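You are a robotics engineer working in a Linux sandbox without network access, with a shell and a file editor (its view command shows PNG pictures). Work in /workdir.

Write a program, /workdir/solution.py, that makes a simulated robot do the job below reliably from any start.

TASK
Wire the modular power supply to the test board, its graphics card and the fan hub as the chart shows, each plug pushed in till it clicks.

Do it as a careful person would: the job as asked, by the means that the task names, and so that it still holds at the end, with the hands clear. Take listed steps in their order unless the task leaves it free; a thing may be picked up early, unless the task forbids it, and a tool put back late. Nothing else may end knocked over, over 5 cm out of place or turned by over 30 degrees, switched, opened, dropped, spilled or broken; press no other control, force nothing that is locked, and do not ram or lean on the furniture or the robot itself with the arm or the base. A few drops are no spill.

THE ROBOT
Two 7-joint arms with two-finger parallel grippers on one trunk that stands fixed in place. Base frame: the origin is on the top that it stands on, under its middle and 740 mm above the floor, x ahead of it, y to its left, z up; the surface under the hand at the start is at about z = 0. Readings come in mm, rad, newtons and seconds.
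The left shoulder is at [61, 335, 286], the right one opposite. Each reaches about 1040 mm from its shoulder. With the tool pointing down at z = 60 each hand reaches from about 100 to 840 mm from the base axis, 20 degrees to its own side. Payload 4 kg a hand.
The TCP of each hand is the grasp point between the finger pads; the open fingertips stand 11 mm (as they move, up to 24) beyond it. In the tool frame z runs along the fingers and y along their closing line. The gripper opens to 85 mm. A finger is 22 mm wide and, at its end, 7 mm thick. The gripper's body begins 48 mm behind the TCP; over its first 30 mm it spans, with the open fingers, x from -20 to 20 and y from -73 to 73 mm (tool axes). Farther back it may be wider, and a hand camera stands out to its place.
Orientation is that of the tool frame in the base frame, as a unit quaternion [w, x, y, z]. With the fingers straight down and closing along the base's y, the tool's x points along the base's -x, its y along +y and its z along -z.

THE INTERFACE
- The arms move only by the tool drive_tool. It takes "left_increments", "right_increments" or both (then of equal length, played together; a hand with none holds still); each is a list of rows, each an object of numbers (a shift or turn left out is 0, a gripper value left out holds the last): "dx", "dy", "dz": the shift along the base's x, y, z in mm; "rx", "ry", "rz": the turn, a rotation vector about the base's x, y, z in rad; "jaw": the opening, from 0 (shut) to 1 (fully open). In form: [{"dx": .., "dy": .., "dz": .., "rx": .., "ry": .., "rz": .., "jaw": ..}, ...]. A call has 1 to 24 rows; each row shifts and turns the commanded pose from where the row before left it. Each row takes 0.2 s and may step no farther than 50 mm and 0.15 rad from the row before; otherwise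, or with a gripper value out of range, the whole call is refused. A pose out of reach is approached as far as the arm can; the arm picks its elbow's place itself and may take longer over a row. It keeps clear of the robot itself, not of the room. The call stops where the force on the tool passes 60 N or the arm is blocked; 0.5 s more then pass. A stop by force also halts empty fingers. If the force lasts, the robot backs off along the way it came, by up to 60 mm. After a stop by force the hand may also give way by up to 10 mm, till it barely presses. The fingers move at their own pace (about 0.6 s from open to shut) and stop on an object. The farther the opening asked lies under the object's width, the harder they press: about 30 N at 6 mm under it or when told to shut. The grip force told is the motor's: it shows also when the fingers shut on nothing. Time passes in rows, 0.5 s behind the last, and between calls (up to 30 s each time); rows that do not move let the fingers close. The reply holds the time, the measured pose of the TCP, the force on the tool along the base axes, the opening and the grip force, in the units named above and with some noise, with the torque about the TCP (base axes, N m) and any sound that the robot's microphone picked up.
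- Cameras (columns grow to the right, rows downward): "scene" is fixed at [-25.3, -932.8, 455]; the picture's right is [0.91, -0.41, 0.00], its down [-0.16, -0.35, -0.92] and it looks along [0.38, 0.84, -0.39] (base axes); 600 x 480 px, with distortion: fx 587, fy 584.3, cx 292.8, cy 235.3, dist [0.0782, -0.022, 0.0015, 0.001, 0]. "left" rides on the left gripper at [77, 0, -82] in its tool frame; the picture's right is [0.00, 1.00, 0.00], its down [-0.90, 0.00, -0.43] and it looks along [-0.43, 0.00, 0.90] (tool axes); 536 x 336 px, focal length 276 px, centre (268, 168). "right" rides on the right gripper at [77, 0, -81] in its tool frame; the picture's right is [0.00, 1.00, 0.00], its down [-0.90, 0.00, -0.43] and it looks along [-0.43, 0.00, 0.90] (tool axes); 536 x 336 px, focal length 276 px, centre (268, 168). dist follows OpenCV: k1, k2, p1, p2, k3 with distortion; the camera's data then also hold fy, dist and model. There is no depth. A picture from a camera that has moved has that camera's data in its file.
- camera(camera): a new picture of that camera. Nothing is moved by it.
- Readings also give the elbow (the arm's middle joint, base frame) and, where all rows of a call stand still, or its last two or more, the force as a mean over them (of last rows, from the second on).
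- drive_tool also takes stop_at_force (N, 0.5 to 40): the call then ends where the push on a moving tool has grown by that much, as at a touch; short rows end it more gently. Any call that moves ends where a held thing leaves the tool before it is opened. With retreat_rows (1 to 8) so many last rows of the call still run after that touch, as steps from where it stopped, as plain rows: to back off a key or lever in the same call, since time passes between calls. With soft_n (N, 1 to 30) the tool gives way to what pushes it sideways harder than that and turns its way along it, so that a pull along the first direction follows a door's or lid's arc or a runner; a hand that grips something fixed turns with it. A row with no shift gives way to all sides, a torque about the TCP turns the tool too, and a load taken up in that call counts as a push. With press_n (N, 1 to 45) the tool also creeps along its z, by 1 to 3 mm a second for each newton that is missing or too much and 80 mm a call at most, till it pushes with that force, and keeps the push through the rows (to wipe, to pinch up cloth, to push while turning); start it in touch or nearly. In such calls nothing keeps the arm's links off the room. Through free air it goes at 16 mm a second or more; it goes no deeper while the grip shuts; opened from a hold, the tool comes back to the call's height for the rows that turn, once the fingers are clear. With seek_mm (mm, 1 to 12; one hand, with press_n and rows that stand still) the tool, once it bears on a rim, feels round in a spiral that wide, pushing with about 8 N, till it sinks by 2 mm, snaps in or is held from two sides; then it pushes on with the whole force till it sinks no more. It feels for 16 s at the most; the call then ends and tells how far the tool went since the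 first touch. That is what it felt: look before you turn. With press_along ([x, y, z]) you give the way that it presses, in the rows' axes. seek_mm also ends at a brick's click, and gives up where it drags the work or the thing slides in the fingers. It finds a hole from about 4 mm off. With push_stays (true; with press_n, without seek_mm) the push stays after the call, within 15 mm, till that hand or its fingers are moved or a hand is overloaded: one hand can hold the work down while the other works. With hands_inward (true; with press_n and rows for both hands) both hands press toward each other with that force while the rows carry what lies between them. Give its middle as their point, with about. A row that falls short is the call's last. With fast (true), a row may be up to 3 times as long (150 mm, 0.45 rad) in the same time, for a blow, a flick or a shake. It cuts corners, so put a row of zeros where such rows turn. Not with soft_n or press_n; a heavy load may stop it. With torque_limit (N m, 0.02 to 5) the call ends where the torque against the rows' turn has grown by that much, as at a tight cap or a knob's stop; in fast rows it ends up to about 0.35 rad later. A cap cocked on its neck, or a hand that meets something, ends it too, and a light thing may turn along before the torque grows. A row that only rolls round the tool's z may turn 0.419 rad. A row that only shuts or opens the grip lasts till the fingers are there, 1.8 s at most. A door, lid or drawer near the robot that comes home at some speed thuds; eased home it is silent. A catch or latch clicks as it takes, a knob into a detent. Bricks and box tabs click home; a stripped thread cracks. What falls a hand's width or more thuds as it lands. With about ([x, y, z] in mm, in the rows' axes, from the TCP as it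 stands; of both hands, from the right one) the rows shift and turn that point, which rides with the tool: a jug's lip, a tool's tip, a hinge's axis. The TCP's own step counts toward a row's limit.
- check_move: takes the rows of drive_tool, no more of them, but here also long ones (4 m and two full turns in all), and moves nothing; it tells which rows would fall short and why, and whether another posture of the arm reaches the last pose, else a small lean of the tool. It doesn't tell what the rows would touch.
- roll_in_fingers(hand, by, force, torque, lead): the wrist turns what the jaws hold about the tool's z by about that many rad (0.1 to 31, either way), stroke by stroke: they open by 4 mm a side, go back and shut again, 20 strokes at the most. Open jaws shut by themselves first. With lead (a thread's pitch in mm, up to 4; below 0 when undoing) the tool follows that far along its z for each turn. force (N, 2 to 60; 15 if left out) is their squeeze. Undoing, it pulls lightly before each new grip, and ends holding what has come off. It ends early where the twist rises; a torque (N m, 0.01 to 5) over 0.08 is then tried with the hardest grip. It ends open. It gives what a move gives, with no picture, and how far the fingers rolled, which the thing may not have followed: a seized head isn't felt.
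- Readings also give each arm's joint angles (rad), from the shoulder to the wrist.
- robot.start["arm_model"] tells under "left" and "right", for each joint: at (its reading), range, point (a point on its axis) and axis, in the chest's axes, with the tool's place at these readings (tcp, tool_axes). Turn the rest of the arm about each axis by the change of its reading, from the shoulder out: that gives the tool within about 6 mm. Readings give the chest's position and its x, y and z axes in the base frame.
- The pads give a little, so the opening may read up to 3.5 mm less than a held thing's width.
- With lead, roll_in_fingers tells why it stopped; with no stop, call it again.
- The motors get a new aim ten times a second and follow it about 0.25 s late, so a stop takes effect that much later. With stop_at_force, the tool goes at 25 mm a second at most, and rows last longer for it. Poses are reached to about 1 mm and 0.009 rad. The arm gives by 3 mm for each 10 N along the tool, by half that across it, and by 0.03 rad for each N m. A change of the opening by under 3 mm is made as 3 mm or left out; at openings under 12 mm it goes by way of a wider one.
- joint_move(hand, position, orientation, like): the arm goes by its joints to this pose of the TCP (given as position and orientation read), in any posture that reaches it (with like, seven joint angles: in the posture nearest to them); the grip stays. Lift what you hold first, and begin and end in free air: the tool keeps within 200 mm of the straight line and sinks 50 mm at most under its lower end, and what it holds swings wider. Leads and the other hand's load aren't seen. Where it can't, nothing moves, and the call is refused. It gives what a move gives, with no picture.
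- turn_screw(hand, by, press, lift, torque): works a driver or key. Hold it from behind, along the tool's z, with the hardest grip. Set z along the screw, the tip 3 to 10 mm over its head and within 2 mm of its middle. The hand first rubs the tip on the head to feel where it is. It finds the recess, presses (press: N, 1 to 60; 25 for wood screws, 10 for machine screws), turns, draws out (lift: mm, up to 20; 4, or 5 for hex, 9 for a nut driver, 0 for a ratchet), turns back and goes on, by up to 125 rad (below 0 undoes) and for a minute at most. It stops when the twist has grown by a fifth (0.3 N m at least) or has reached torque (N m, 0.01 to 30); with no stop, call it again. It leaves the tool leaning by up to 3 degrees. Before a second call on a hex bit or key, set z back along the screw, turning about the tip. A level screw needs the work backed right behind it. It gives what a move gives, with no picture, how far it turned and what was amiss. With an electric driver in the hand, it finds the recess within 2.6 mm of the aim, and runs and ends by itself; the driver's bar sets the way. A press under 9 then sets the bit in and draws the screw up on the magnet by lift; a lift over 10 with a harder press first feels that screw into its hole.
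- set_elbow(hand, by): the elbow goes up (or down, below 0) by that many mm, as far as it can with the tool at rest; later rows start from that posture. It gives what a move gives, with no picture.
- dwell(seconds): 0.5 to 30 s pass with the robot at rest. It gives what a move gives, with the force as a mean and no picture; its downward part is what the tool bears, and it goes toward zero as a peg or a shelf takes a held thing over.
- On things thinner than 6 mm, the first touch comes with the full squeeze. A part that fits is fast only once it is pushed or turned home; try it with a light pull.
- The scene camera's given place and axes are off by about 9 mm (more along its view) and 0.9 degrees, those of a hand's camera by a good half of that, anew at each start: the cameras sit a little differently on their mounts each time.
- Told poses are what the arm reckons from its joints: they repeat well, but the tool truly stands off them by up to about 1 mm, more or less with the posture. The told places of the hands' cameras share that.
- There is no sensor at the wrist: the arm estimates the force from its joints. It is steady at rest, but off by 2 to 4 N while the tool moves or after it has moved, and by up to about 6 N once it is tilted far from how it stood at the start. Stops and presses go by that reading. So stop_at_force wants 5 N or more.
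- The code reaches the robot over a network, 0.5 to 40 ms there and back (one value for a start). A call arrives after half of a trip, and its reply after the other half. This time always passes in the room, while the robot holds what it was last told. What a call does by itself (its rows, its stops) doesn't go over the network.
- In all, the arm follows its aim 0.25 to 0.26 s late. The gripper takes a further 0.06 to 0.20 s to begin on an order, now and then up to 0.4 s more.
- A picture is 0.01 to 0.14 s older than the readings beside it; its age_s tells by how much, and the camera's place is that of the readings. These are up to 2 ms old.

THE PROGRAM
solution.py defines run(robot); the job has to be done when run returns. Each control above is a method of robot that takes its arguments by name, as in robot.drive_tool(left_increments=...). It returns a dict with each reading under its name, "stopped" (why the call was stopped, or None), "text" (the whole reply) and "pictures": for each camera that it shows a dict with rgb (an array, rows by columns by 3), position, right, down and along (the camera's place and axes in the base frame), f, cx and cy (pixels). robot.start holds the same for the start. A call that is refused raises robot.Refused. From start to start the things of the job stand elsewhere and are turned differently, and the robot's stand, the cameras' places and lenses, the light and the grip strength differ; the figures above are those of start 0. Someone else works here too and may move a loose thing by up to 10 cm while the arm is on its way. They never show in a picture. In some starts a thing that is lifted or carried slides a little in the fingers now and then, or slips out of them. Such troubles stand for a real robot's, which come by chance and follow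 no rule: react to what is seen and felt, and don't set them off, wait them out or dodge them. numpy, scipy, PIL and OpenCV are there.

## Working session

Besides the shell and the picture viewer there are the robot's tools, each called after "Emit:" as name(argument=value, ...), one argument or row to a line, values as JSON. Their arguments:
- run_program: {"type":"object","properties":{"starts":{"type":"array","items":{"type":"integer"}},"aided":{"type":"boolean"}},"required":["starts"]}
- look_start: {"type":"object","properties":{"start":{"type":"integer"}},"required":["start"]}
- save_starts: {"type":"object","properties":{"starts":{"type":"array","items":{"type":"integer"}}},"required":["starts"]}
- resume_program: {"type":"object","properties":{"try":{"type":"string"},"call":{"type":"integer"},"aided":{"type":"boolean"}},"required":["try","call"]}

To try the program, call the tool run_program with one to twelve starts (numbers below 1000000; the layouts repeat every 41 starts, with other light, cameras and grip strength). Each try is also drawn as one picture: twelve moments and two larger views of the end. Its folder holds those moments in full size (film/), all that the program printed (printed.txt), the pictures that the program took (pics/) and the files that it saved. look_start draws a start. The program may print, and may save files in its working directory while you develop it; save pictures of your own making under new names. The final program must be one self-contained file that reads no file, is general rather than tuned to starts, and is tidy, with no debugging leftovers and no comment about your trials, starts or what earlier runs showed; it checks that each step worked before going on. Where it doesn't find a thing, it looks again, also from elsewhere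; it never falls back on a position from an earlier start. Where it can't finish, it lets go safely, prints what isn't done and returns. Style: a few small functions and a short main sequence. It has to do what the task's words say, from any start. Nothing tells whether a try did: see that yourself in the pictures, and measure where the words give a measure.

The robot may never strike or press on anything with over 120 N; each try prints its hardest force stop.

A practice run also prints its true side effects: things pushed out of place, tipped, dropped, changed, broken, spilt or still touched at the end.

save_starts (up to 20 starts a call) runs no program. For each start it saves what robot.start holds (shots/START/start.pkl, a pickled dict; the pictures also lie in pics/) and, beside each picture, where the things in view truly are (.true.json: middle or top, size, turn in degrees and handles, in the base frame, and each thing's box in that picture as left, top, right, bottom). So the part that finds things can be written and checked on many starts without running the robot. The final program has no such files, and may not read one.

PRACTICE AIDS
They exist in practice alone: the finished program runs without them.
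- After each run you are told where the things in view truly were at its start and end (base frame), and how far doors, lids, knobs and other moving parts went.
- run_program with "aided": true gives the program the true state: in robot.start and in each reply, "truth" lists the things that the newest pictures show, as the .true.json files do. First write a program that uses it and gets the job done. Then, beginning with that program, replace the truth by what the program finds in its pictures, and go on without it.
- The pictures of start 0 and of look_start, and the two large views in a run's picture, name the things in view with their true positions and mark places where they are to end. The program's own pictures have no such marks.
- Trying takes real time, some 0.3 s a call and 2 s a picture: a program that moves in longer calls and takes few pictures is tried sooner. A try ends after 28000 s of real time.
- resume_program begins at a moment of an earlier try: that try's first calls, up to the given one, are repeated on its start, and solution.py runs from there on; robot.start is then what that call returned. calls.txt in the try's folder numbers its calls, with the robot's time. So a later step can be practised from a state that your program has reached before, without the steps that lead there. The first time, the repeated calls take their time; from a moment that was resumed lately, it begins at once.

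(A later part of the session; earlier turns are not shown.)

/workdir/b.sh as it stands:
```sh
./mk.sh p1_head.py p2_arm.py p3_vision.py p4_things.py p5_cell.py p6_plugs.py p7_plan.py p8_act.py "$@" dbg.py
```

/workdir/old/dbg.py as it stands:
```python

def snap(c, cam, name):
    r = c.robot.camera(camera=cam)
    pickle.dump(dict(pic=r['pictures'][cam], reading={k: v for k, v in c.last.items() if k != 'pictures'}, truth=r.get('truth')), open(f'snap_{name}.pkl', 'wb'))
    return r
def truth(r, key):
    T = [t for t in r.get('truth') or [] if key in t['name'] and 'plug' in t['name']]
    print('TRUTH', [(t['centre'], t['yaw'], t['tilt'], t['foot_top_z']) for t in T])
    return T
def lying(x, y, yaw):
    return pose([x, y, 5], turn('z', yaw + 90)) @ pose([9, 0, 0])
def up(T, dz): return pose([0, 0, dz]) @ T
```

```bash
cd /workdir && cat p7_plan.py p8_act.py dbg.py lib.py
```

```text
# ---------------------------------------------------------------- choosing grips and ways

PLAY = 7
HALF_TURN = pose(axes=turn('z', 180))


def finger_points(width):
    """Points on the fingers, both shut on that width and open around it."""
    pad = [(x, y, z) for x in (-11, -5.5, 0, 5.5, 11) for y in (0.5, PLAY + 7) for z in (0, 7, 16, 27)]
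    link = [(x * side, PLAY + y, z) for side in (-1, 1) for x, y, z in ((8, 15, 9), (8, 15, 22), (14, 22, 38), (14, 0, 38), (14, 24, 52))]
    return np.array([(x, side * (width / 2 + y), tip(width) - z) for x, y, z in pad + link for side in (-1, 1)])


def grip_table(colour):
    """Tool poses in a plug's frame that hold it by the sides of its body, by the sides of its nose, or by nose and latch."""
    half, nose, table = WIDTH[colour] / 2, NOSE[colour], []
    kinds = ((False, (-13, 0), 5, 2 * half, pose()), (True, (2, 9.5), nose, 2 * half - 2.8, pose()),
             (True, (2, 9.5), min(half - 1.4, 8), 9 + nose, pose([0, 0, (9 - nose) / 2], turn('x', 90))))
    for (by_nose, (rear, front), high, width, plane), lean in itertools.product(kinds, range(-180, 180, 10)):
        face = np.mgrid[rear + 0.25:front:0.5, 0:1, -high + 0.25:high:0.5].reshape(3, -1).T
        body = np.mgrid[-28:2.1:1, 0:1, -high - 1:high + 1.1:1].reshape(3, -1).T
        for aside, deep in itertools.product(np.arange(-10.5, 11, 1.5), np.arange(0, 10, 1.0)):
            G = ahead((rear + front) / 2) @ pose(axes=turn('YX', -lean, 180)) @ pose([aside, 0, deep - tip(width)])
            under = lambda points, rim: ((np.abs((local := apply(inv(G), points))[:, 0]) < 11 - rim) & (local[:, 2] < tip(width) - rim)).sum() / 4
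            area = under(face, 0.6)
            if area > 15 and not (by_nose and under(body, 0)):
                table.append(Record(pose=plane @ G, width=width, by_nose=by_nose, way=(width, lean), weak=40 / np.sqrt(area) + abs(aside) / 20))
    return table


GRIPS = {colour: grip_table(colour) for colour in WIDTH}


def grip_costs(cell, grips, P):
    """How badly each grip points or crowds the things around a plug at P."""
    tools, costs = P @ np.array([grip.pose for grip in grips]), np.full(len(grips), float(BLOCKED))
    for width in {grip.width for grip in grips}:
        some = (tools[:, 2, 2] < -0.3) & [grip.width == width for grip in grips]
        gaps = cell.clearance(apply(tools[some], finger_points(width))).min(1)
        costs[some] = crowding(gaps - 0.4, 4) / 3 + BLOCKED * (gaps < 0.4) + 3 * (1 + tools[some, 2, 2])
    return costs


def best_grips(cell, grips, *poses):
    """For each direction the grip that does best at all these poses of the plug, with the camera on either side."""
    costs, best = sum(grip_costs(cell, grips, P) for P in poses) + [grip.weak for grip in grips], {}
    for k in np.argsort(costs)[:(costs < BLOCKED).sum()]:
        best.setdefault(grips[k].way, k)
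    return [Record(**{**vars(grips[k]), 'pose': grips[k].pose @ side, 'cost': costs[k]}) for k in list(best.values())[:7] for side in (pose(), HALF_TURN)]


def squared(P):
    """A plug's pose as level jaws would roll it."""
    roll = np.degrees(np.arctan2(P[2, 1], P[2, 2]))
    return P if abs(P[2, 0]) > 0.85 else P @ pose(axes=turn('x', np.round(roll / 90) * 90 - roll))


def route(cell, start, goal):
    """Plug poses from a start to a goal, over the things between them."""
    for height in range(55, 220, 25):
        a, b = (raised(P, max(0, height - P[2, 3])) for P in (start, goal))
        if cell.clearance(np.linspace(a[:3, 3], b[:3, 3], 20)).min() > 45:
            break
    return [P for P, after in ((a, start), (b, goal)) if P[2, 3] > after[2, 3] + 5] + [goal]


def approach(cell, P, socket):
    return route(cell, P, socket @ ahead(-45)) + [socket]


def strain(job, poses):
    """A cost for plug poses that would pull at the lead's other end."""
    if job.anchor is None:
        return np.zeros(len(poses))
    return crowding(LEAD[job.colour] - 70 - norm(apply(poses, [-55., 0, 0]) - apply(job.anchor, [-55., 0, 0]), axis=-1), 80)


def clash(first, second):
    """Whether two hands with these grips on one plug would touch."""
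    balls = [apply(grip.pose, HAND_BALLS[:, :3]) for grip in (first, second)]
    fingers = apply(inv(first.pose) @ second.pose, finger_points(second.width))
    return ((norm(balls[0][:, None] - balls[1], axis=-1) - HAND_BALLS[:, 3:] - HAND_BALLS[:, 3]).min() < 3
            or min(parts_gap(fingers, hand_parts(first.width + play)).min() for play in (0, 2 * PLAY)) < 1.5)


def standoff(tool):
    """Where a hand waits before it takes a plug from the other one."""
    return tool @ pose([22, 0, -60])


def plan_direct(job, arm, grip, P, q):
    """The cost of taking the held plug from P straight into the socket."""
    cost = grip_costs(arm.cell, [grip], job.socket @ ahead(-3))[0]
    if grip.by_nose or cost >= BLOCKED:
        return BLOCKED
    return cost + arm.plan(between(*(np.array([P] + approach(arm.cell, P, job.socket)) @ grip.pose)), q, [arm.other.rest])[0]


def plan_handover(job, giver, grip, P, q, tries):
    """The best place and grip for the other hand to take the plug over and bring it to the socket."""
    cell, taker, n = giver.cell, giver.other, 6000
    takes = [take for take in job.takes if not clash(grip, take)]
    best = Record(cost=BLOCKED)
    if not takes:
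        return best
    which, rolls = random.integers(len(takes), size=n), 90 * random.integers(4, size=n) + 12 * random.normal(size=n)
    places = pose((P[:3, 3] + job.socket[:3, 3]) / 2 * [1, 1, 0] + random.uniform([-160, -200, 90], [100, 200, 190], (n, 3)),
                  turn('ZYX', random.uniform(0, 360, n), random.uniform(-45, 100, n), rolls))
    gives, tools = places @ grip.pose, places @ np.array([take.pose for take in takes])[which]
    costs = (np.array([take.cost for take in takes])[which] + 2 * (angle(places, P) + angle(places, job.socket)) + strain(job, places)
             + sum(norm(places[:, :3, 3] - T[:3, 3], axis=1) for T in (P, job.socket)) / 100
             + 8 * (np.maximum(gives[:, 2, 2] + 0.7, 0) + np.maximum(tools[:, 2, 2] + 0.7, 0) + np.abs(tools[:, 2, 1])) + 6 * (tools[:, 2, 0] < 0))
    few = np.argsort(costs)[:500]
    costs[few] += crowding(cell.clearance(places[few, :3, 3]) - 45, 40)
    for k in few[np.argsort(costs[few] + giver.roughly(gives[few]) + taker.roughly(standoff(tools[few])))[:tries]]:
        cost, chain = giver.plan(between(*(np.array([P] + route(cell, P, places[k])) @ grip.pose)), q, [taker.rest])
        if costs[k] + cost < best.cost:
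            path = [standoff(tools[k]), tools[k]] + between(*(np.array([places[k]] + approach(cell, places[k], job.socket)) @ takes[which[k]].pose))
            more, postures = taker.plan(path, None, [chain[-1], chain[-1], giver.rest])
            if costs[k] + cost + more < best.cost:
                best = Record(cost=costs[k] + cost + more, place=places[k], take=takes[which[k]], posture=postures[0])
    return best


def clutter(views, tool, width):
    """The share of the fingertips' landing places that something loose lies on."""
    points = apply(tool, [(x, side * (width / 2 + y), tip(width)) for x in (-10, -5, 0, 5, 10) for y in (4, 9, 14) for side in (-1, 1)])
    evidence, seen = np.array([view.glance('wire', points, 0) for view in views]).transpose(1, 0, 2)
    return np.clip(np.where(seen, evidence, 0.3).min(0), 0, 1).mean()


def plan_pick(cell, job, plugs, views):
    """Which plug to take, with which hand, grip and posture."""
    options = []
    for P in map(squared, plugs):
        grips = (best_grips(cell, [grip for grip in GRIPS[job.colour] if not grip.by_nose], P, job.socket)
                 + best_grips(cell, [grip for grip in GRIPS[job.colour] if grip.by_nose], P))
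        for grip, arm in itertools.product(grips, cell.arms):
            tool = P @ grip.pose
            path = [tool @ pose([0, 0, -60]), tool]
            onward = job.socket if not grip.by_nose else raised(P, 80)
            effort, chain = arm.plan(path + between(tool, onward @ grip.pose), None, [arm.other.rest])
            cost = grip.cost + 40 * clutter(views, tool, grip.width) + norm(change(P, job.socket)[0]) / 15
            options.append(Record(cost=cost, effort=effort, arm=arm, grip=grip, plug=P, postures=chain))
    best = Record(total=3 * BLOCKED)
    for by_nose, arm in itertools.product((False, True), cell.arms):
        some = [option for option in options if option.effort < BLOCKED and option.grip.by_nose == by_nose and option.arm is arm]
        for option in sorted(some, key=lambda option: option.cost + option.effort)[:5]:
            if option.cost + 15 * by_nose < best.total:
                start = (job, arm, option.grip, option.plug, option.postures[1])
                option.total = option.cost + option.effort / 2 + (plan_handover(*start, 5).cost if by_nose else plan_direct(*start))
                print('  option', arm.name, option.grip.way, option.grip.pose[:3, 0].round(1), round(option.cost, 1), round(option.effort, 1), round(option.total, 1))  # dbg
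                best = min(best, option, key=lambda option: option.total)
    if best.total >= 3 * BLOCKED:
        raise Trouble(f'no hand can get at the {job.colour} plug')
    return best


# ---------------------------------------------------------------- handling plugs

IN_HAND = [2.5, 1, 2.5, 2, 10, 2]


def close_on(arm, grip):
    if not -4 < arm.jaws(0) - grip.width < 2:
        arm.jaws(grip.width + 2 * PLAY)
        raise Trouble('the jaws missed the plug')


def check_hold(arm, grip):
    if abs(arm.read('width') - grip.width) > 4:
        raise Trouble('the plug slipped out of the fingers')


def pick(cell, job):
    """Finds a loose plug of the job's lead and takes it. Returns the arm and its grip."""
    choice = plan_pick(cell, job, *find_plugs(cell, job.colour, job.near))
    arm, grip = choice.arm, choice.grip
    job.near = choice.plug[:3, 3]
    arm.other.retire()
    arm.jaws(grip.width + 2 * PLAY)
    arm.reach(choice.plug @ grip.pose @ pose([0, 0, -60]), choice.postures[0])
    arm.shift(choice.plug @ grip.pose @ pose([0, 0, -30]))
    P, seen = refit(job.colour, [arm.see()], choice.plug, [0.8, 0.8, 0.4, 3, 2, 2])
    if not seen:
        raise Trouble('the plug is no longer there')
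    tool = pose(P[:3, 3], choice.plug[:3, :3]) @ grip.pose
    arm.shift(tool @ pose([0, 0, -15]))
    arm.shift(tool, 3, stop_at_force=8)
    close_on(arm, grip)
    grip.pose = inv(tool @ inv(grip.pose)) @ arm.tool
    arm.shift(raised(arm.tool, 25))
    return arm, grip


def held(arm, grip):
    return arm.tool @ inv(grip.pose)


def gauge(job, arm, grip, views):
    """Corrects the grip by how the plug is seen to sit in the fingers."""
    check_hold(arm, grip)
    doubt = IN_HAND if abs(grip.pose[1, 1]) > 0.7 else np.array(IN_HAND)[[0, 2, 1, 3, 5, 4]]
    P, seen = refit(job.colour, views, held(arm, grip), doubt)
    grip.pose = inv(P) @ arm.tool


def hand_over(job, giver, grip):
    """Passes the plug to the other hand. Returns that arm and its grip."""
    cell, taker = giver.cell, giver.other
    plan = plan_handover(job, giver, grip, held(giver, grip), giver.joints, 30)
    if plan.cost >= BLOCKED:
        raise Trouble('the hands cannot meet')
    print(' handover', round(plan.cost), six(plan.place), plan.take.way, plan.take.pose[:3, 0].round(1))  # dbg
    take = Record(**vars(plan.take))
    giver.follow(*(np.array(route(cell, held(giver, grip), plan.place)) @ grip.pose))
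    taker.jaws(take.width + 3 * PLAY)
    taker.reach(standoff(plan.place @ take.pose), plan.posture)
    gauge(job, giver, grip, [giver.see(), taker.see()])
    giver.shift(plan.place @ grip.pose)
    taker.shift(plan.place @ take.pose @ pose([0, 0, -22]))
    gauge(job, giver, grip, [giver.see(), taker.see()])
    P = held(giver, grip)
    taker.shift(P @ take.pose, 3, stop_at_force=8)
    close_on(taker, take)
    take.pose = inv(P) @ taker.tool
    giver.jaws(grip.width + 2 * PLAY)
    giver.shift(P @ ahead(12) @ grip.pose @ pose([0, 0, -20]))
    giver.shift(giver.tool @ pose([0, 0, -60]))
    giver.retire()
    return taker, take


def unload(arm, idle):
    """Gives way until the hand bears no more than `idle`."""
    for _ in range(8):
        force = arm.read('contact_force') - idle
        if norm(force) < 4:
            break
        arm.drive([dict(zip(('dx', 'dy', 'dz'), (0.4 * force).tolist()))])


def press(arm, socket, forces, **options):
    """Pushes into the socket ever harder, until the click."""
    for force in forces:
        if not arm.cell.heard('snap'):
            arm.drive([{}] * 5, press_n=force, press_along=socket[:3, 0].tolist(), **options)


def push_from_behind(job, arm, grip):
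    """Pushes a plug that sticks in its socket home, with the jaws closed behind its body."""
    tool = arm.tool
    back = pose(-15 * job.socket[:3, 0]) @ tool
    arm.shift(pose(-10 * job.socket[:3, 0]) @ back)
    arm.jaws(max(grip.width - 16, 8))
    idle = arm.read('contact_force')
    arm.shift(tool, 2, stop_at_force=6)
    press(arm, job.socket, (20, 30, 38, 45))
    unload(arm, idle)


def insert(job, arm, grip):
    """Brings the held plug before its socket, lines it up and pushes it in till it clicks."""
    cell, socket = arm.cell, job.socket
    *way, _ = np.array(approach(cell, held(arm, grip), socket)) @ grip.pose
    arm.follow(*way, then=[socket @ grip.pose])
    check_hold(arm, grip)
    views = [arm.see()]
    with suppress(Trouble):
        side = socket[:3, 1] * np.sign(socket[:3, 1] @ (arm.other.shoulder - socket[:3, 3]))
        views.append(arm.other.look(apply(held(arm, grip), [6., 0, 0]), 190, side + 0.6 * socket[:3, 2] + [0, 0, 0.5], views))
    gauge(job, arm, grip, views)
    depth = lambda: (inv(socket) @ held(arm, grip))[0, 3] + 9.5
    for _ in range(2):
        arm.shift(socket @ ahead(-14) @ grip.pose)
    cell.sounds.clear()
    idle = arm.read('contact_force')
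    note('ready', job.colour, held(arm, grip), LOG.refresh(arm.name))  # dbg
    arm.shift(socket @ ahead(1) @ grip.pose, 1, stop_at_force=6)
    print(' touch depth', depth().round(1))  # dbg
    press(arm, socket, (12,))
    print(' depth', depth().round(1))  # dbg
    if depth() < 2:
        press(arm, socket, (14,), seek_mm=4)
        print(' seek depth', depth().round(1))  # dbg
    press(arm, socket, (18, 23))
    print(' depth', depth().round(1))  # dbg
    unload(arm, idle)
    inside = depth() > 1.5
    if cell.heard('snap') or inside:
        arm.jaws(grip.width + 2 * PLAY)
    if inside and not cell.heard('snap'):
        push_from_behind(job, arm, grip)
        arm.jaws(grip.width + 2 * PLAY)
    if not cell.heard('snap'):
        raise Trouble('the plug did not click')
    arm.shift(arm.tool @ pose([0, 0, -70]))


def connect(cell, colour, fixture):
    measure_fixture(cell.left if fixture == 'test board' and colour != 'black' else cell.right, fixture, cell.socket(fixture, colour))
    socket = cell.socket(fixture, colour)
    anchor = next((T for (_, other), T in cell.seated.items() if other == colour), None)
    job = Record(colour=colour, socket=socket, anchor=anchor, near=cell.near[colour],
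                 takes=best_grips(cell, [grip for grip in GRIPS[colour] if not grip.by_nose], socket))
    arm, grip = pick(cell, job)
    cell.near[colour] = (job.near + socket[:3, 3]) / 2 * [1, 1, 0]
    gauge(job, arm, grip, [arm.see()])
    if plan_direct(job, arm, grip, held(arm, grip), arm.joints) >= BLOCKED:
        arm, grip = hand_over(job, arm, grip)
    insert(job, arm, grip)
    cell.seated[fixture, colour] = socket
    cell.things[fixture, colour] = socket, plug_parts(colour)
    print('seated', colour, fixture, cell.last['t'])  # dbg


def run(robot):
    cell = Cell(robot)
    survey(cell)
    cell.near = {colour: np.array([330., 300 * side, 0]) for colour, side in zip(WIDTH, (-1, -1, 1, 1))}
    for colour, fixture in (('black', 'power supply'), ('black', 'test board'), ('blue', 'power supply'), ('blue', 'fan hub'),
                            ('white', 'test board'), ('white', 'power supply'), ('red', 'test board'), ('red', 'power supply')):
        connect(cell, colour, fixture)

import pickle, time, traceback, warnings
warnings.filterwarnings('ignore')
class Logger:
    """development wrapper: logs each call, saves pictures with readings and truth"""
    def __init__(self, robot):
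        self.r, self.start, self.Refused, self.last, self.n, self.k = robot, robot.start, robot.Refused, robot.start, 0, 0
        self.truth = robot.start.get('truth'); self.alltruth = {}; self.cell = None; self.notes = []
    def refresh(self, cam):
        self.camera(camera=cam); return ''
    def state(self):
        c = self.cell
        return c and dict(things=dict(c.things), lens={a.name: a.lens for a in c.arms}, tint={a.name: a.tint for a in c.arms})
    def __getattr__(self, name):
        def f(**kw):
            self.k += 1
            try:
                r = getattr(self.r, name)(**kw)
            except self.r.Refused as e:
                print('    REFUSED', name, str(e)[:300]); raise
            if name == 'camera':
                pickle.dump(dict(cam=kw['camera'], pic=r['pictures'][kw['camera']], reading={k: v for k, v in self.last.items() if k not in ('pictures', 'arm_model')}, truth=r.get('truth'), state=self.state()), open(f'snap_{self.n:03d}.pkl', 'wb'))
                self.truth = r.get('truth')
                for nm in {t['name'] for t in self.truth or []}: self.alltruth[nm] = [t for t in self.truth if t['name'] == nm]
                print(f'    #{self.k} snap {self.n} {kw["camera"]}'); self.n += 1
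                return r
            self.last = r
            h = kw.get('hand') or ('left' if 'left_increments' in kw else 'right')
            opts = {k: (np.round(v, 2).tolist() if k == 'press_along' else v) for k, v in kw.items() if k not in ('hand', 'position', 'orientation', 'like') and not k.endswith('increments')}
            extra = {k: v for k, v in r.items() if not k.startswith(('left', 'right', 'chest', 'stopped', 'hardest')) and k not in ('t', 'text', 'pictures', 'truth')}
            if name == 'joint_move':
                print(f'    #{self.k} jm', h[0], r['t'], r[h + '_position'], 'e', round(float(norm(np.subtract(r[h + '_position'], kw['position']))), 1), 'q', np.round(r[h + '_joint angles'], 1).tolist(), 'dq', round(float(np.abs(np.subtract(r[h + '_joint angles'], kw['like'])).max()), 2), 'F', r[h + '_contact_force'], 'w', r[h + '_width'], (r['stopped'] or '')[:200], extra or '')
            else:
                print(f'    #{self.k} dr', h[0], r['t'], r[h + '_position'], 'F', r[h + '_contact_force'], 'T', r[h + '_ft_torque'], 'w', r[h + '_width'], r[h + '_gripper_force'], opts or '', (r['stopped'] or '')[:110], extra or '')
            return r
        return f

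def six(T): return np.r_[T[:3, 3], np.degrees(Rot.from_matrix(T[:3, :3]).as_rotvec())].round(1)
np.set_printoptions(suppress=True, precision=2, linewidth=200, legacy='1.25')
def note(what, colour, P, *more):
    ts = [t for t in LOG.truth or [] if t['name'].startswith(colour) and 'plug' in t['name']]
    c = apply(P, [-9., 0, 2]); txt = ''
    if ts:
        t = min(ts, key=lambda t: norm(c - t['centre']))
        txt = f"| truth-est {((t['centre'] - c) @ P[:3, :3]).round(1)} yaw {t['yaw'] + 90} tilt {t['tilt']} z {t['foot_top_z']}"
    ypr = Rot.from_matrix(P[:3, :3]).as_euler('ZYX', degrees=True).round().astype(int)
    print(' ', what, colour, P[:3, 3].round(1), ypr, *more, txt)
    LOG.notes.append((LOG.n - 1, what, colour, P)); pickle.dump(LOG.notes, open('notes.pkl', 'wb'))
_init = Cell.__init__
def _hook(self, robot):
    _init(self, robot); robot.cell = self
Cell.__init__ = _hook
_run = run
def run(robot):
    global LOG
    import sys
    out = sys.stdout
    sys.stdout = open('log.txt', 'w', buffering=1)
    LOG = Logger(robot)
    try:
        _run(LOG)
    except Exception:
        print(traceback.format_exc())
    sys.stdout.close(); sys.stdout = out
    print('\n'.join(l[:110] for l in open('log.txt').read().split('\n') if l and not l.startswith(' '))[-420:])
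import pickle, glob, time, sys
for _p in ('p1_head.py','p2_arm.py','p3_vision.py','p4_things.py','p5_cell.py','p6_plugs.py','p7_plan.py'):
    try: exec(open('/workdir/'+_p).read())
    except FileNotFoundError: pass
from mont import mont
np.set_printoptions(suppress=True, precision=2, linewidth=200)
def snap(run, n):
    return pickle.load(open(glob.glob(f'/workdir/runs/{run}/snap_{n:03d}.pkl' if isinstance(n,int) else f'/workdir/runs/{run}/snap_{n}.pkl')[0], 'rb'))
def tool_of(s, cam=None):
    cam=cam or s['cam']; r=s['reading']
    return pose(r[cam+'_position'], Rot.from_quat(np.roll(r[cam+'_orientation'],-1)).as_matrix())
def six(T): return np.r_[T[:3,3], np.degrees(Rot.from_matrix(T[:3,:3]).as_rotvec())]
def project(view,P):
    q=apply(inv(view.camera),np.atleast_2d(P)); return q[:,:2]/q[:,2:]*view.focus+view.centre
def draw(view, items, centre=None, half=60, s=4, gamma=0.7, hw=None):
    """items: (shape, T[, colour])"""
    c=project(view, centre)[0] if centre is not None else np.array(view.centre)
    hw=hw or half
    M=np.array([[s,0,(hw-c[0])*s],[0,s,(half-c[1])*s]],float)
    im=cv2.warpAffine(view.picture['rgb'],M,(int(2*hw*s),int(2*half*s)),flags=cv2.INTER_CUBIC)
    im=(255*(im/255.)**gamma).astype(np.uint8)
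    for it in items:
        sh,T=it[:2]; col=it[2] if len(it)>2 else (0,255,0)
        f=sh.facing(apply(inv(T),view.camera[:3,3])[None])[0]
        m=(f>0.02)&(sh.areas==0)
        for p in project(view,apply(T,sh.points[m])):
            q=(M@np.r_[p,1]).round().astype(int)
            if abs(q).max()<1e4: cv2.circle(im,tuple(int(k) for k in q),1,col,-1)
    return im
ST=[0,3,5,9,12,14,17,20,21,25,26,38]
def calib(snaps):
    views=[View(s['pic'],inv(tool_of(s))@told(s['pic']),(0,0)) for s in snaps]
    w=snaps[0]['reading'][snaps[0]['cam']+'_width']
    seeds=nudge(random.normal(size=(400,6))*[4,4,6,0,0,0],np.zeros(3))
    P,W=fit(Shape(pads(w),2.),views,seeds,[1,1,1,.2,.2,.2],fading(1.5,24),straying(np.eye(4),[6,6,6,.4,.4,.4]))
    return inv(views[0].camera)@inv(P[0])@views[0].camera
def truth_pose(t):
    R=turn('z',t['yaw']+90); return pose(np.array(t['centre'])+R@[9,0,-2],R)
def mkview(s,M,tint,known=()):
    return View(s['pic'],told(s['pic'])@M,tint,[(tool_of(s,c),hand_parts(s['reading'][c+'_width'])) for c in ('left','right')]+list(known))
def snaps(run):
    return [pickle.load(open(f,'rb')) for f in sorted(glob.glob(f'/workdir/runs/{run}/snap_[0-9]*.pkl'))]
def tags(run):
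    d={}
    for l in open(f'/workdir/runs/{run}/log.txt'):
        if l.startswith(' TAG'): d.setdefault(l.split()[1],[]).append(int(l.split()[2]))
    return d
RUNS=["014_start3","015_start9","015_start12","015_start17","015_start25"]
def tune(parts, obs, step=1., rng=2., rounds=2, skip=(), sym=()):
    """obs: list of (view, T). coordinate search on the bounds of each box"""
    def score(ps):
        sh=Shape(ps,step); return sum(v.score(sh,T[None,None],0.15)[0].item() for v,T in obs)
    for r in range(rounds):
        for i,p in enumerate(parts):
            for side in ('low','high'):
                for k in range(3):
                    if (i,side,k) in skip: continue
                    a=getattr(p,side); x0=a[k]; ds=np.linspace(-rng,rng,9)/(1+r*1.5); sc=[]
                    for d in ds:
                        a[k]=x0+d; sc.append(score(parts) if (p.high>p.low).all() else -1e9)
                    a[k]=x0+ds[np.argmax(np.array(sc)-1e-3*abs(ds)*sc[4])]
    for p in parts: print(p.colour,np.c_[p.low,p.high].round(1).tolist())
class FakeCell(Cell):
    def __init__(self, things): self.things=things
def rview(s, state=None):
    st=state or s['state']; T=tool_of(s)
    return View(s['pic'],T@st['lens'][s['cam']],st['tint'][s['cam']],[t for n,t in st['things'].items() if n!='unseen']+[(tool_of(s,c),hand_parts(s['reading'][c+'_width'])) for c in ('left','right')])
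```

```bash
cd /workdir && ./b.sh && python -c "import solution" && ls runs | tail -5
```

```text
015_start12
015_start17
015_start25
015_start26
015_start9
```

Emit:
run_program(
  starts=[17,10,3],
  aided=true,
)

```text
start 17: the program ran to its end; ended at 165 s after 110 calls; force stops 0; side effects: none; picture: runs/016_start17/film.png
truly, at the start (base frame, mm): twenty-four-pin power lead middle [307.0, -302.0, 6.0]; black twenty-four-pin plug middle [374.0, -223.0, 7.0], turned -65.0 degrees; black twenty-four-pin plug middle [411.0, -301.0, 7.0], turned -65.0 degrees; eight-pin power lead middle [239.0, 295.0, 6.0]; white eight-pin plug middle [357.0, 275.0, 7.0], turned -109.0 degrees; white eight-pin plug middle [333.0, 232.0, 7.0], turned -109.0 degrees; six-pin power lead middle [341.0, 289.0, 4.0]; red six-pin plug middle [451.0, 292.0, 7.0], turned -102.0 degrees; red six-pin plug middle [441.0, 243.0, 7.0], turned -102.0 degrees; four-pin power lead middle [324.0, -460.0, 3.0]; blue four-pin plug middle [419.0, -469.0, 7.0], turned -112.0 degrees; blue four-pin plug middle [399.0, -519.0, 7.0], turned -112.0 degrees; wiring chart middle [611.0, 227.0, 133.0], turned -93.0 degrees
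truly, at the end (base frame, mm): twenty-four-pin power lead middle [318.0, -77.0, 16.0]; black twenty-four-pin plug middle [405.0, -57.0, 7.0], turned -103.0 degrees; black twenty-four-pin plug middle [418.0, -107.0, 31.0], turned -90.0 degrees; eight-pin power lead middle [239.0, 295.0, 6.0]; white eight-pin plug middle [357.0, 275.0, 7.0], turned -109.0 degrees; white eight-pin plug middle [333.0, 232.0, 7.0], turned -109.0 degrees; six-pin power lead middle [341.0, 289.0, 4.0]; red six-pin plug middle [451.0, 292.0, 7.0], turned -102.0 degrees; red six-pin plug middle [441.0, 243.0, 7.0], turned -102.0 degrees; four-pin power lead middle [324.0, -460.0, 3.0]; blue four-pin plug middle [419.0, -469.0, 7.0], turned -112.0 degrees; blue four-pin plug middle [399.0, -519.0, 7.0], turned -112.0 degrees; wiring chart middle [611.0, 227.0, 133.0], turned -93.0 degrees
bench [ 515.3 -140.2    0.     0.     0.     1. ] [0.31 0.54]
seated black power supply 114.9
Traceback (most recent call last):
<run_path>.Trouble: no hand can get at the black plug

start 10: the program ran to its end; ended at 137 s after 103 calls; force stops 0; side effects: none; picture: runs/016_start10/film.png
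truly, at the start (base frame, mm): twenty-four-pin power lead middle [310.0, -333.0, 6.0]; black twenty-four-pin plug middle [379.0, -256.0, 7.0], turned -66.0 degrees; black twenty-four-pin plug middle [414.0, -334.0, 7.0], turned -66.0 degrees; eight-pin power lead middle [243.0, 220.0, 4.0]; white eight-pin plug middle [350.0, 267.0, 7.0], turned -79.0 degrees; white eight-pin plug middle [360.0, 216.0, 7.0], turned -79.0 degrees; six-pin power lead middle [218.0, 382.0, 4.0]; red six-pin plug middle [327.0, 375.0, 7.0], turned -107.0 degrees; red six-pin plug middle [313.0, 327.0, 7.0], turned -107.0 degrees; four-pin power lead middle [268.0, -455.0, 3.0]; blue four-pin plug middle [363.0, -448.0, 7.0], turned -102.0 degrees; blue four-pin plug middle [352.0, -501.0, 7.0], turned -102.0 degrees; wiring chart middle [605.0, 217.0, 133.0], turned -88.0 degrees
truly, at the end (base frame, mm): twenty-four-pin power lead middle [295.0, -149.0, 20.0]; black twenty-four-pin plug middle [419.0, -107.0, 32.0], turned -90.0 degrees; black twenty-four-pin plug middle [346.0, -239.0, 8.0], turned -115.0 degrees; eight-pin power lead middle [243.0, 220.0, 4.0]; white eight-pin plug middle [350.0, 267.0, 7.0], turned -79.0 degrees; white eight-pin plug middle [360.0, 216.0, 7.0], turned -79.0 degrees; six-pin power lead middle [218.0, 382.0, 4.0]; red six-pin plug middle [327.0, 375.0, 7.0], turned -107.0 degrees; red six-pin plug middle [313.0, 327.0, 7.0], turned -107.0 degrees; four-pin power lead middle [268.0, -455.0, 3.0]; blue four-pin plug middle [352.0, -501.0, 7.0], turned -102.0 degrees; wiring chart middle [605.0, 217.0, 133.0], turned -88.0 degrees
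bench [ 511.2 -143.8    0.     0.     0.     0.1] [0.43 0.47]
seated black power supply 125.4
Traceback (most recent call last):
Refused: it found no way there; nothing moved
During handling of the above exception, another exception occurred:
Traceback (most recent call last):
<run_path>.Trouble: a move was refused: it found no way there; nothing moved

start 3: the program ran to its end; ended at 452 s after 274 calls; force stops 0; side effects: wire hub lead is still touched; picture: runs/016_start3/film.png
truly, at the start (base frame, mm): twenty-four-pin power lead middle [353.0, -325.0, 6.0]; black twenty-four-pin plug middle [426.0, -252.0, 7.0], turned -70.0 degrees; black twenty-four-pin plug middle [456.0, -333.0, 7.0], turned -70.0 degrees; eight-pin power lead middle [250.0, 298.0, 4.0]; white eight-pin plug middle [363.0, 329.0, 7.0], turned -88.0 degrees; white eight-pin plug middle [365.0, 277.0, 7.0], turned -88.0 degrees; six-pin power lead middle [210.0, 410.0, 4.0]; red six-pin plug middle [312.0, 450.0, 7.0], turned -82.0 degrees; red six-pin plug middle [319.0, 400.0, 7.0], turned -82.0 degrees; four-pin power lead middle [190.0, -412.0, 3.0]; blue four-pin plug middle [265.0, -353.0, 7.0], turned -68.0 degrees; blue four-pin plug middle [285.0, -403.0, 7.0], turned -68.0 degrees; wiring chart middle [572.0, 221.0, 133.0], turned -88.0 degrees
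truly, at the end (base frame, mm): twenty-four-pin power lead middle [320.0, 26.0, 68.0]; black twenty-four-pin plug middle [368.0, -57.0, 33.0], turned -91.0 degrees; black twenty-four-pin plug middle [347.0, 43.0, 42.0], turned -180.0 degrees; eight-pin power lead middle [250.0, 298.0, 4.0]; white eight-pin plug middle [363.0, 329.0, 7.0], turned -88.0 degrees; white eight-pin plug middle [365.0, 277.0, 7.0], turned -88.0 degrees; six-pin power lead middle [210.0, 410.0, 4.0]; red six-pin plug middle [312.0, 450.0, 7.0], turned -82.0 degrees; red six-pin plug middle [319.0, 400.0, 7.0], turned -82.0 degrees; four-pin power lead middle [267.0, -205.0, 14.0]; blue four-pin plug middle [298.0, -325.0, 8.0], turned 33.0 degrees; blue four-pin plug middle [368.0, -134.0, 32.0], turned -88.0 degrees
bench [470.2 -94.4   0.    0.    0.   -0.3] [0.26 0.52]
seated black power supply 161.4
seated black test board 250.5
seated blue power supply 362.4
Traceback (most recent call last):
<run_path>.Trouble: the jaws missed the plug
```

```bash
cd /workdir && cut -c1-230 runs/016_start3/log.txt | grep -v ' jm ' | sed -n 1,400p | cut -c1-200 | grep -v 'snap [0-9]' | grep -v option
```

```text
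bench [470.2 -94.4   0.    0.    0.   -0.3] [0.26 0.52]
 fixture power supply [462.3 -93.1   0.    0.    0.    0.1] [-7.9  1.2  0.   0.   0.   0.4] [0.4  0.18]
  spot black [ 460.8 -330.5   15.9] [0 0 0] | truth-est [  4.2  -2.5 -10.9] yaw 20.0 tilt 90 z [0.0, 14.0]
  plug black [ 464.3 -330.4    5.1] [20  0  0] 0.07 0.34 0.87 | truth-est [ 0.4  0.4 -0.1] yaw 20.0 tilt 90 z [0.0, 14.0]
  plug black [ 436.  -251.4    7.4] [ 19   1 -20] 0.13 0.17 0.68 | truth-est [-0.6  2.7 -1.5] yaw 20.0 tilt 90 z [0.0, 14.0]
  plug black [ 455.6 -328.5   26.1] [ 25 -12 -23] 0.03 0.07 0.29 | truth-est [  3.5   3.1 -20.6] yaw 20.0 tilt 90 z [0.0, 14.0]
    #47 dr r 76.4 [470.0, -345.1, 95.9] F [-0.1, -0.5, 0.2] T [0.14, 0.11, -0.25] w 63.8 0.1   
    #51 dr r 83.5 [449.4, -247.3, 54.5] F [0.7, -1.3, -1.0] T [0.25, 0.21, -0.2] w 63.8 0.0   
  refit black [ 435.5 -249.     6.7] [19 -1  0] [ 0.4  2.4 -0.7  0.5 -1.4  0.5] 0.26 0.68 | truth-est [-1.   0.3 -1.6] yaw 20.0 tilt 90 z [0.0, 14.0]
    #53 dr r 84.5 [448.6, -245.2, 38.3] F [1.4, -0.8, -0.4] T [0.12, 0.13, -0.29] w 63.8 0.1   
    #54 dr r 86.0 [447.6, -244.7, 23.2] F [0.5, -1.7, 1.0] T [0.29, 0.18, -0.03] w 63.8 0.1 {'stop_at_force': 8}  
    #55 dr r 87.5 [447.7, -244.2, 23.7] F [0.0, -1.3, 0.2] T [0.01, 0.08, -0.14] w 49.8 36.7   
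    #56 dr r 88.4 [447.8, -244.6, 47.8] F [0.8, -1.5, -1.4] T [0.22, 0.09, -0.19] w 49.8 36.4   
  refit black [ 433.1 -249.5   27.7] [20  4  0] [-2.4  0.7 -3.1  0.2  3.1  1.3] 0.3 0.58 | truth-est [1.3 0.1 0.9] yaw 20.0 tilt 90 z [24.0, 38.0]
 handover 18 [248.3 -62.9 168.4  -1.2  40.2   3.8] (52.4, 40) [-0.8 -0.  -0.6]
    #61 dr l 95.3 [260.5, 299.6, 340.3] F [2.5, 1.7, 0.2] T [-0.31, 0.29, -0.12] w 73.3 0.0   
  refit black [249.8 -63.2 168.6] [ 4 35  1] [ 0.7 -0.5  0.7  0.  -4.8  0.1] 0.29 0.45 | truth-est [1.4 0.6 0.5] yaw 4.0 tilt 56 z [159.0, 191.0]
    #66 dr r 100.8 [271.7, -61.2, 173.3] F [2.3, -1.2, -2.9] T [0.16, 0.44, -0.29] w 49.8 36.7   
    #67 dr l 101.7 [235.5, -64.0, 211.8] F [2.0, -1.6, -1.1] T [0.09, 0.29, -0.03] w 73.3 0.1   
  refit black [248.9 -62.9 168.3] [ 4 41  0] [ 0.9 -0.2  0.3 -0.2  0.5 -0.3] 0.24 -0.15 | truth-est [ 1.   0.2 -0.1] yaw 4.0 tilt 51 z [158.0, 192.0]
    #70 dr l 104.2 [235.2, -63.9, 190.5] F [1.9, -0.2, -1.7] T [-0.13, 0.27, 0.04] w 73.3 0.2 {'stop_at_force': 8}  
    #71 dr l 105.9 [235.3, -63.6, 190.5] F [1.4, 0.8, -0.6] T [-0.19, 0.2, -0.08] w 52.4 36.8   
    #72 dr r 106.8 [271.9, -61.0, 173.4] F [2.3, -1.4, -1.8] T [0.16, 0.55, -0.28] w 63.5 0.1   
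    #73 dr r 107.5 [294.0, -59.9, 179.7] F [0.5, -0.3, -1.5] T [0.1, 0.28, -0.16] w 63.5 0.1   
    #74 dr r 108.6 [334.3, -57.0, 224.9] F [1.4, 0.0, -2.0] T [-0.03, 0.36, -0.02] w 63.5 0.0   
    REFUSED joint_move it found no way there; nothing moved
    #87 dr r 131.6 [342.4, -91.2, 138.1] F [1.1, 1.6, 0.4] T [-0.22, 0.07, 0.07] w 63.5 0.1   
  refit black [335.4 -56.6  29.6] [ 0 -3  0] [ 1.2  1.4 -0.4 -0.  -3.5  0.3] 0.37 0.22 | truth-est [-0.3 -1.4  1. ] yaw 1.0 tilt 92 z [24.0, 39.0]
    #89 dr l 132.9 [335.0, -60.3, 40.2] F [-3.5, -1.7, -2.9] T [0.05, -0.59, -0.01] w 52.4 36.8   
    #90 dr l 133.7 [342.5, -57.4, 39.7] F [-0.8, 1.7, -1.0] T [-0.4, -0.07, -0.11] w 52.4 36.3   
  ready black [367.7 -56.3  29.3] [ 0  1 -1]  | truth-est [ 0.3 -0.7  0.5] yaw 0.0 tilt 88 z [24.0, 40.0]
    #92 dr l 135.0 [343.6, -57.8, 39.8] F [-1.6, 0.2, -0.4] T [-0.11, -0.18, 0.05] w 52.4 36.8 {'stop_at_force': 6} stopped in row 4 (left hand): the force on the tool changed by as much as was asked 
 touch depth -0.6
    #93 dr l 136.5 [345.3, -57.5, 39.3] F [-12.0, 4.6, -2.0] T [-0.35, -0.57, -0.22] w 52.4 36.7 {'press_n': 12, 'press_along': [1.0, 0.0, 0.0]}  
 depth 1.1
    #94 dr l 153.2 [349.8, -56.2, 41.6] F [-6.1, -0.5, -0.2] T [-0.06, 0.24, -0.32] w 52.8 36.7 {'press_n': 14, 'press_along': [1.0, 0.0, 0.0], 'seek_mm': 4}  {'the left tool went since the first touc
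 seek depth 5.5
    #95 dr l 154.7 [350.1, -56.1, 41.8] F [-18.6, 1.8, 0.6] T [0.15, 0.13, -0.24] w 52.8 36.6 {'press_n': 18, 'press_along': [1.0, 0.0, 0.0]}  
    #96 dr l 156.3 [354.5, -56.0, 41.5] F [-21.7, 4.4, 0.5] T [-0.04, -0.19, -0.27] w 52.8 36.7 {'press_n': 23, 'press_along': [1.0, 0.0, 0.0]}  {'heard': 'snap'}
 depth 10.2
    #97 dr l 157.0 [354.4, -56.0, 41.3] F [-6.6, -2.4, -0.1] T [-0.18, -0.1, -0.44] w 52.8 35.9   
    #98 dr l 157.7 [354.4, -56.0, 41.3] F [-4.8, -1.3, 0.6] T [0.15, -0.07, -0.31] w 52.8 37.1   
    #99 dr l 158.4 [354.4, -56.0, 41.3] F [-2.8, 0.5, -2.2] T [-0.05, -0.03, -0.46] w 52.8 36.8   
    #100 dr l 160.2 [354.1, -56.2, 41.8] F [-0.9, 3.2, -2.5] T [-0.34, -0.35, -0.37] w 66.5 0.1   
    #101 dr l 161.4 [320.6, -43.8, 92.0] F [12.5, 4.8, -21.3] T [0.51, 0.16, 0.29] w 65.0 0.0   
seated black power supply 161.4
 fixture test board [311.2 122.7   0.    0.    0.   -0.1] [-9.1  0.7 -0.   0.   0.   0.2] [0.33 0.41]
    REFUSED joint_move it found no way there; nothing moved
    #112 dr l 179.5 [342.0, 145.9, 308.8] F [2.9, -0.8, -2.4] T [0.12, 0.11, 0.06] w 66.5 0.0   
  spot black [ 243.7 -235.7   11.6] [0 0 0] | truth-est [ 3.3  5.7 -6.6] yaw -67.0 tilt 90 z [0.0, 14.0]
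  plug black [ 241.8 -238.2    4.6] [-67   0   0] 0.06 0.28 0.78 | truth-est [ 0.  -0.4  0.5] yaw -67.0 tilt 90 z [0.0, 14.0]
  plug black [ 238.4 -232.9   32.4] [  46  -48 -122] 0.09 0.07 0.29 | truth-est [-8.8 14.1  9.7] yaw -67.0 tilt 90 z [0.0, 14.0]
  plug black [ 248.1 -222.1   30.6] [-49 -20 -77] 0.06 0.09 0.28 | truth-est [  0.4  18.5 -19.3] yaw -67.0 tilt 90 z [0.0, 14.0]
    #130 dr r 212.5 [294.7, -228.0, 76.9] F [0.5, -1.4, -0.7] T [0.24, 0.19, -0.32] w 66.5 0.1   
    #134 dr r 218.4 [224.0, -196.0, 35.6] F [-0.5, -2.4, 0.9] T [0.58, 0.47, 0.15] w 66.5 0.0   
  refit black [ 241.7 -238.5    4.8] [-67  -1   1] [ 0.3 -0.3  0.2  0.6 -0.7  0.2] 0.35 0.69 | truth-est [-0.3 -0.   0.4] yaw -67.0 tilt 90 z [0.0, 14.0]
    #136 dr r 219.4 [229.1, -207.0, 28.9] F [-1.3, -2.5, 1.2] T [0.48, 0.13, 0.11] w 66.5 0.1   
    #137 dr r 221.1 [233.7, -218.5, 22.0] F [-2.1, 0.9, 4.6] T [0.69, 0.3, 0.28] w 66.5 0.1 {'stop_at_force': 8}  
    #138 dr r 222.7 [234.1, -220.0, 22.4] F [1.2, -3.3, 5.1] T [0.74, 0.31, 0.08] w 52.4 36.7   
    #139 dr r 223.4 [234.0, -219.7, 46.6] F [0.2, -2.2, -1.5] T [0.2, 0.18, 0.05] w 52.4 37.0   
  refit black [ 242. -239.   28.] [-67  -2   1] [ 0.7  0.2 -1.1  1.  -1.7  0.4] 0.36 0.81 | truth-est [-0.7 -0.1  1.4] yaw -67.0 tilt 91 z [24.0, 38.0]
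    REFUSED joint_move it found no way there; nothing moved
    #149 dr l 237.3 [306.7, 51.1, 170.3] F [2.0, -1.1, -3.2] T [0.1, 0.08, 0.09] w 66.5 0.0   
  refit black [346.7  45.1  76.4] [-92  86  -3] [ 0.8 -0.   0.6 -1.2 -4.  -0.1] 0.22 -0.02 | truth-est [-1.4  0.2  1.9] yaw -89.0 tilt 1 z [68.0, 106.0]
    #151 dr r 238.7 [347.6, 26.6, 66.7] F [0.1, 0.7, -1.3] T [0.03, 0.18, 0.01] w 52.4 36.2   
    #152 dr r 239.5 [347.2, 25.8, 65.5] F [-0.2, 0.1, -1.7] T [-0.03, 0.17, -0.14] w 52.4 36.7   
  ready black [347.2  46.   45.9] [-132   90  -42]  | truth-est [-1.1 -0.2  2. ] yaw 270.0 tilt 5 z [37.0, 75.0]
    #154 dr r 241.9 [346.9, 26.2, 58.7] F [0.2, 1.6, 0.5] T [-0.15, -0.04, -0.03] w 52.4 36.6 {'stop_at_force': 6} stopped in row 9 (right hand): the force on the tool changed by as much as was asked;
 touch depth 2.9
    #155 dr r 243.4 [346.8, 26.1, 55.7] F [-0.4, -1.2, 10.4] T [0.1, -0.2, 0.12] w 52.4 37.0 {'press_n': 12, 'press_along': [-0.0, -0.0, -1.0]}  
 depth 5.8
    #156 dr r 245.0 [346.7, 26.3, 54.7] F [-0.6, -2.7, 17.3] T [0.12, -0.16, 0.13] w 52.4 37.1 {'press_n': 18, 'press_along': [-0.0, -0.0, -1.0]}  
    #157 dr r 246.5 [347.0, 26.7, 51.0] F [-1.1, -2.9, 19.5] T [0.34, 0.22, 0.16] w 52.4 36.5 {'press_n': 23, 'press_along': [-0.0, -0.0, -1.0]}  {'heard': 'snap'}
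 depth 10.3
    #158 dr r 247.3 [347.0, 26.8, 51.2] F [1.1, 5.8, 1.4] T [0.1, 0.11, -0.03] w 52.4 36.9   
    #159 dr r 248.0 [347.0, 27.0, 51.3] F [0.4, 2.0, 0.7] T [0.01, 0.08, 0.04] w 52.4 36.1   
    #160 dr r 249.3 [347.0, 26.9, 50.1] F [1.3, 2.0, 0.6] T [-0.27, 0.18, -0.01] w 66.1 0.1   
    #161 dr r 250.5 [346.8, -13.9, 107.9] F [1.1, 2.8, -1.6] T [0.03, 0.23, -0.14] w 66.5 0.1   
seated black test board 250.5
 fixture power supply [461.2 -92.2   0.    0.    0.    0. ] [-1.2  1.   0.   0.   0.  -0. ] [0.44 0.76]
  spot blue [ 291.3 -398.7   10. ] [0 0 0] | truth-est [ 2.7 -4.3 -5. ] yaw 22.0 tilt 90 z [0.0, 14.0]
  plug blue [ 273.9 -349.9    5.2] [21 -1  0] 0.14 0.33 0.85 | truth-est [-0.4  0.4 -0. ] yaw 22.0 tilt 90 z [0.0, 14.0]
  plug blue [ 293.9 -400.     5.2] [22 -2  0] 0.14 0.3 0.77 | truth-est [-0.3  0.5  0.1] yaw 22.0 tilt 90 z [0.0, 14.0]
  plug blue [ 270.1 -358.6   19.5] [ 22   8 -24] 0.12 0.2 0.42 | truth-est [  8.1  11.6 -10.8] yaw 22.0 tilt 90 z [0.0, 14.0]
    #188 dr r 301.6 [357.8, -389.8, 64.2] F [1.1, -0.7, -1.1] T [0.0, 0.4, -0.15] w 36.5 0.1   
    #192 dr r 307.6 [286.1, -403.9, 58.1] F [1.8, -0.7, -1.4] T [0.09, 0.28, -0.16] w 36.5 0.2   
  refit blue [ 294.2 -400.2    5.3] [22 -5  0] [ 0.1 -0.3  0.2 -0.2 -2.8  0.2] 0.37 0.8 | truth-est [-0.4  0.8  0.4] yaw 22.0 tilt 90 z [0.0, 14.0]
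    #194 dr r 308.5 [284.3, -403.4, 42.5] F [2.3, -1.5, -1.1] T [0.22, 0.38, -0.07] w 36.5 0.0   
    #195 dr r 310.1 [283.0, -405.2, 28.5] F [1.4, -0.6, -0.5] T [0.2, 0.24, -0.11] w 36.5 0.1 {'stop_at_force': 8}  
    #196 dr r 311.0 [283.6, -404.3, 28.6] F [1.1, -0.5, 0.4] T [0.29, 0.2, -0.08] w 22.8 37.1   
    #197 dr r 311.7 [282.8, -404.9, 53.5] F [1.0, -0.1, -0.7] T [0.16, 0.25, -0.19] w 22.8 36.7   
  refit blue [ 294.3 -400.5   28.5] [22 -2  1] [ 0.9 -0.  -1.8  0.5 -0.6  0.1] 0.33 0.36 | truth-est [-0.7  0.3  1.9] yaw 22.0 tilt 90 z [25.0, 39.0]
  refit blue [ 331.8 -132.8   31.1] [0 1 0] [-1.4  0.2  1.6 -0.2  0.9  0.5] 0.26 -0.15 | truth-est [ 0.2 -0.2 -0.3] yaw 0.0 tilt 88 z [26.0, 41.0]
    #210 dr r 330.5 [347.2, -131.7, 54.4] F [-12.6, 1.4, 0.2] T [-0.13, -0.83, 0.41] w 22.8 36.7   
    #211 dr r 331.2 [350.3, -131.2, 54.0] F [-17.3, 3.6, 4.0] T [-0.2, -1.51, 0.45] w 22.8 36.5   
  ready blue [ 360.8 -131.3   30.4] [ 1 -1  0]  | truth-est [ 0.2  0.4 -0.3] yaw 0.0 tilt 89 z [25.0, 39.0]
    #213 dr r 333.5 [354.9, -131.0, 54.1] F [-0.1, 0.1, -0.1] T [0.3, 0.26, -0.14] w 22.8 36.7 {'stop_at_force': 6} stopped in row 9 (right hand): the force on the tool changed by as much as was asked
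 touch depth -2.7
    #214 dr r 335.0 [358.2, -130.7, 54.5] F [-12.3, -0.5, 2.1] T [0.1, -0.27, 0.16] w 22.8 37.0 {'press_n': 12, 'press_along': [1.0, 0.0, 0.0]}  
 depth 0.6
    #215 dr r 346.9 [360.6, -132.5, 55.6] F [0.5, -1.1, -1.1] T [0.2, 0.07, -0.16] w 22.8 36.4 {'press_n': 14, 'press_along': [1.0, 0.0, 0.0], 'seek_mm': 4} stopped in row 5 (right hand): it sank and 
 seek depth 3.3
    #216 dr r 348.5 [361.4, -132.5, 55.9] F [-18.1, -1.3, 5.3] T [0.12, -0.03, -0.19] w 22.8 36.7 {'press_n': 18, 'press_along': [1.0, 0.0, 0.0]}  
    #217 dr r 350.0 [361.6, -132.5, 56.0] F [-23.3, -1.8, 6.9] T [0.13, -0.01, -0.18] w 22.8 36.6 {'press_n': 23, 'press_along': [1.0, 0.0, 0.0]}  
 depth 3.7
    #218 dr r 350.7 [362.1, -132.9, 55.8] F [-18.7, 2.4, 0.9] T [-0.01, 0.03, -0.01] w 22.8 37.1   
    #219 dr r 352.0 [361.0, -132.6, 55.9] F [-1.7, -0.6, 0.0] T [0.06, -0.07, -0.07] w 36.9 0.0   
    #220 dr r 353.0 [348.4, -134.4, 56.9] F [1.8, -0.7, 0.0] T [0.12, 0.33, -0.36] w 36.9 0.0   
    #221 dr r 354.6 [345.0, -134.3, 57.1] F [-3.2, 1.1, -0.7] T [0.03, 0.52, -0.22] w 12.9 23.4   
    #222 dr r 356.0 [344.6, -134.7, 56.3] F [-0.7, -1.1, -0.6] T [0.04, 0.38, -0.08] w 9.9 13.7 {'stop_at_force': 6} stopped in row 4 (right hand): the force on the tool changed by as much as was aske
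    #223 dr r 357.5 [347.7, -134.0, 55.5] F [-19.0, 2.4, 0.8] T [0.13, 0.49, -0.18] w 9.5 22.7 {'press_n': 20, 'press_along': [1.0, 0.0, 0.0]}  {'heard': 'snap'}
    #224 dr r 358.2 [347.5, -133.9, 55.3] F [-11.1, 0.6, 0.0] T [0.18, 0.43, -0.22] w 9.5 23.0   
    #225 dr r 358.9 [347.3, -133.9, 56.2] F [-6.3, 1.1, -1.3] T [0.21, 0.28, -0.24] w 9.5 22.2   
    #226 dr r 361.3 [345.3, -134.0, 55.5] F [0.5, 0.0, -0.1] T [-0.01, 0.16, -0.04] w 37.2 0.1   
    #227 dr r 362.4 [361.4, -133.8, 127.0] F [1.7, -1.0, 1.3] T [0.11, 0.21, -0.13] w 36.9 0.1   
seated blue power supply 362.4
 fixture fan hub [221.2 -93.2   0.    0.    0.    0. ] [-8.  -0.1  0.   0.   0.   0.3] [0.43 0.5 ]
  spot blue [ 300.  -330.3   11.5] [0 0 0] | truth-est [ 6.   5.3 -5.5] yaw 124.0 tilt 97 z [-5.0, 21.0]
  plug blue [ 301.4 -332.8   10.6] [ -59   -4 -158] 0.11 0.33 0.87 | truth-est [-0.2  0.5 -0.1] yaw 124.0 tilt 97 z [-5.0, 21.0]
  plug blue [ 300.  -333.8   15.8] [-55  -1 179] 0.01 0.19 0.55 | truth-est [-0.1 -2.8  5.6] yaw 124.0 tilt 97 z [-5.0, 21.0]
  plug blue [ 294.6 -320.4    4.5] [ -56    8 -164] 0.01 0.18 0.24 | truth-est [13.7 -0.6 -6.1] yaw 124.0 tilt 97 z [-5.0, 21.0]
    #262 dr l 433.9 [260.0, 299.9, 340.0] F [3.2, 0.3, -1.8] T [-0.09, 0.45, 0.13] w 36.5 0.0   
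    #269 dr l 447.3 [275.2, -288.1, 38.0] F [3.6, 1.1, 0.5] T [-0.1, 0.23, -0.6] w 36.5 0.1   
  refit blue [ 301.9 -332.4   10.6] [ -59   -4 -172] [-0.1 -0.7 -0.1  8.   0.   0.5] 0.23 0.75 | truth-est [ 0.5 -0.1  0.1] yaw 124.0 tilt 96 z [-4.0, 21.0]
    #271 dr l 448.3 [281.8, -299.0, 30.4] F [0.2, 0.4, 1.1] T [-0.13, 0.1, -0.05] w 36.5 0.0   
    #272 dr l 450.0 [288.9, -311.3, 24.6] F [2.1, -0.1, -1.3] T [-0.4, -0.02, -0.23] w 36.5 0.1 {'stop_at_force': 8}  
    #273 dr l 451.1 [288.9, -311.4, 24.8] F [2.1, 0.0, -1.2] T [-0.4, -0.03, -0.24] w 24.7 37.3   
    #274 dr l 452.1 [288.9, -311.3, 24.8] F [2.2, -0.1, -1.4] T [-0.4, -0.04, -0.23] w 36.5 0.1   
Traceback (most recent call last):
  File "solution.py", line 1082, in run
    _run(LOG)
    ~~~~^^^^^
  File "solution.py", line 1021, in run
    connect(cell, colour, fixture)
    ~~~~~~~^^^^^^^^^^^^^^^^^^^^^^^
  File "solution.py", line 1004, in connect
    arm, grip = pick(cell, job)
                ~~~~^^^^^^^^^^^
  File "solution.py", line 888, in pick
    close_on(arm, grip)
    ~~~~~~~~^^^^^^^^^^^
  File "solution.py", line 865, in close_on
    raise Trouble('the jaws missed the plug')
<run_path>.Trouble: the jaws missed the plug
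```

View /workdir/runs/016_start3/film.png

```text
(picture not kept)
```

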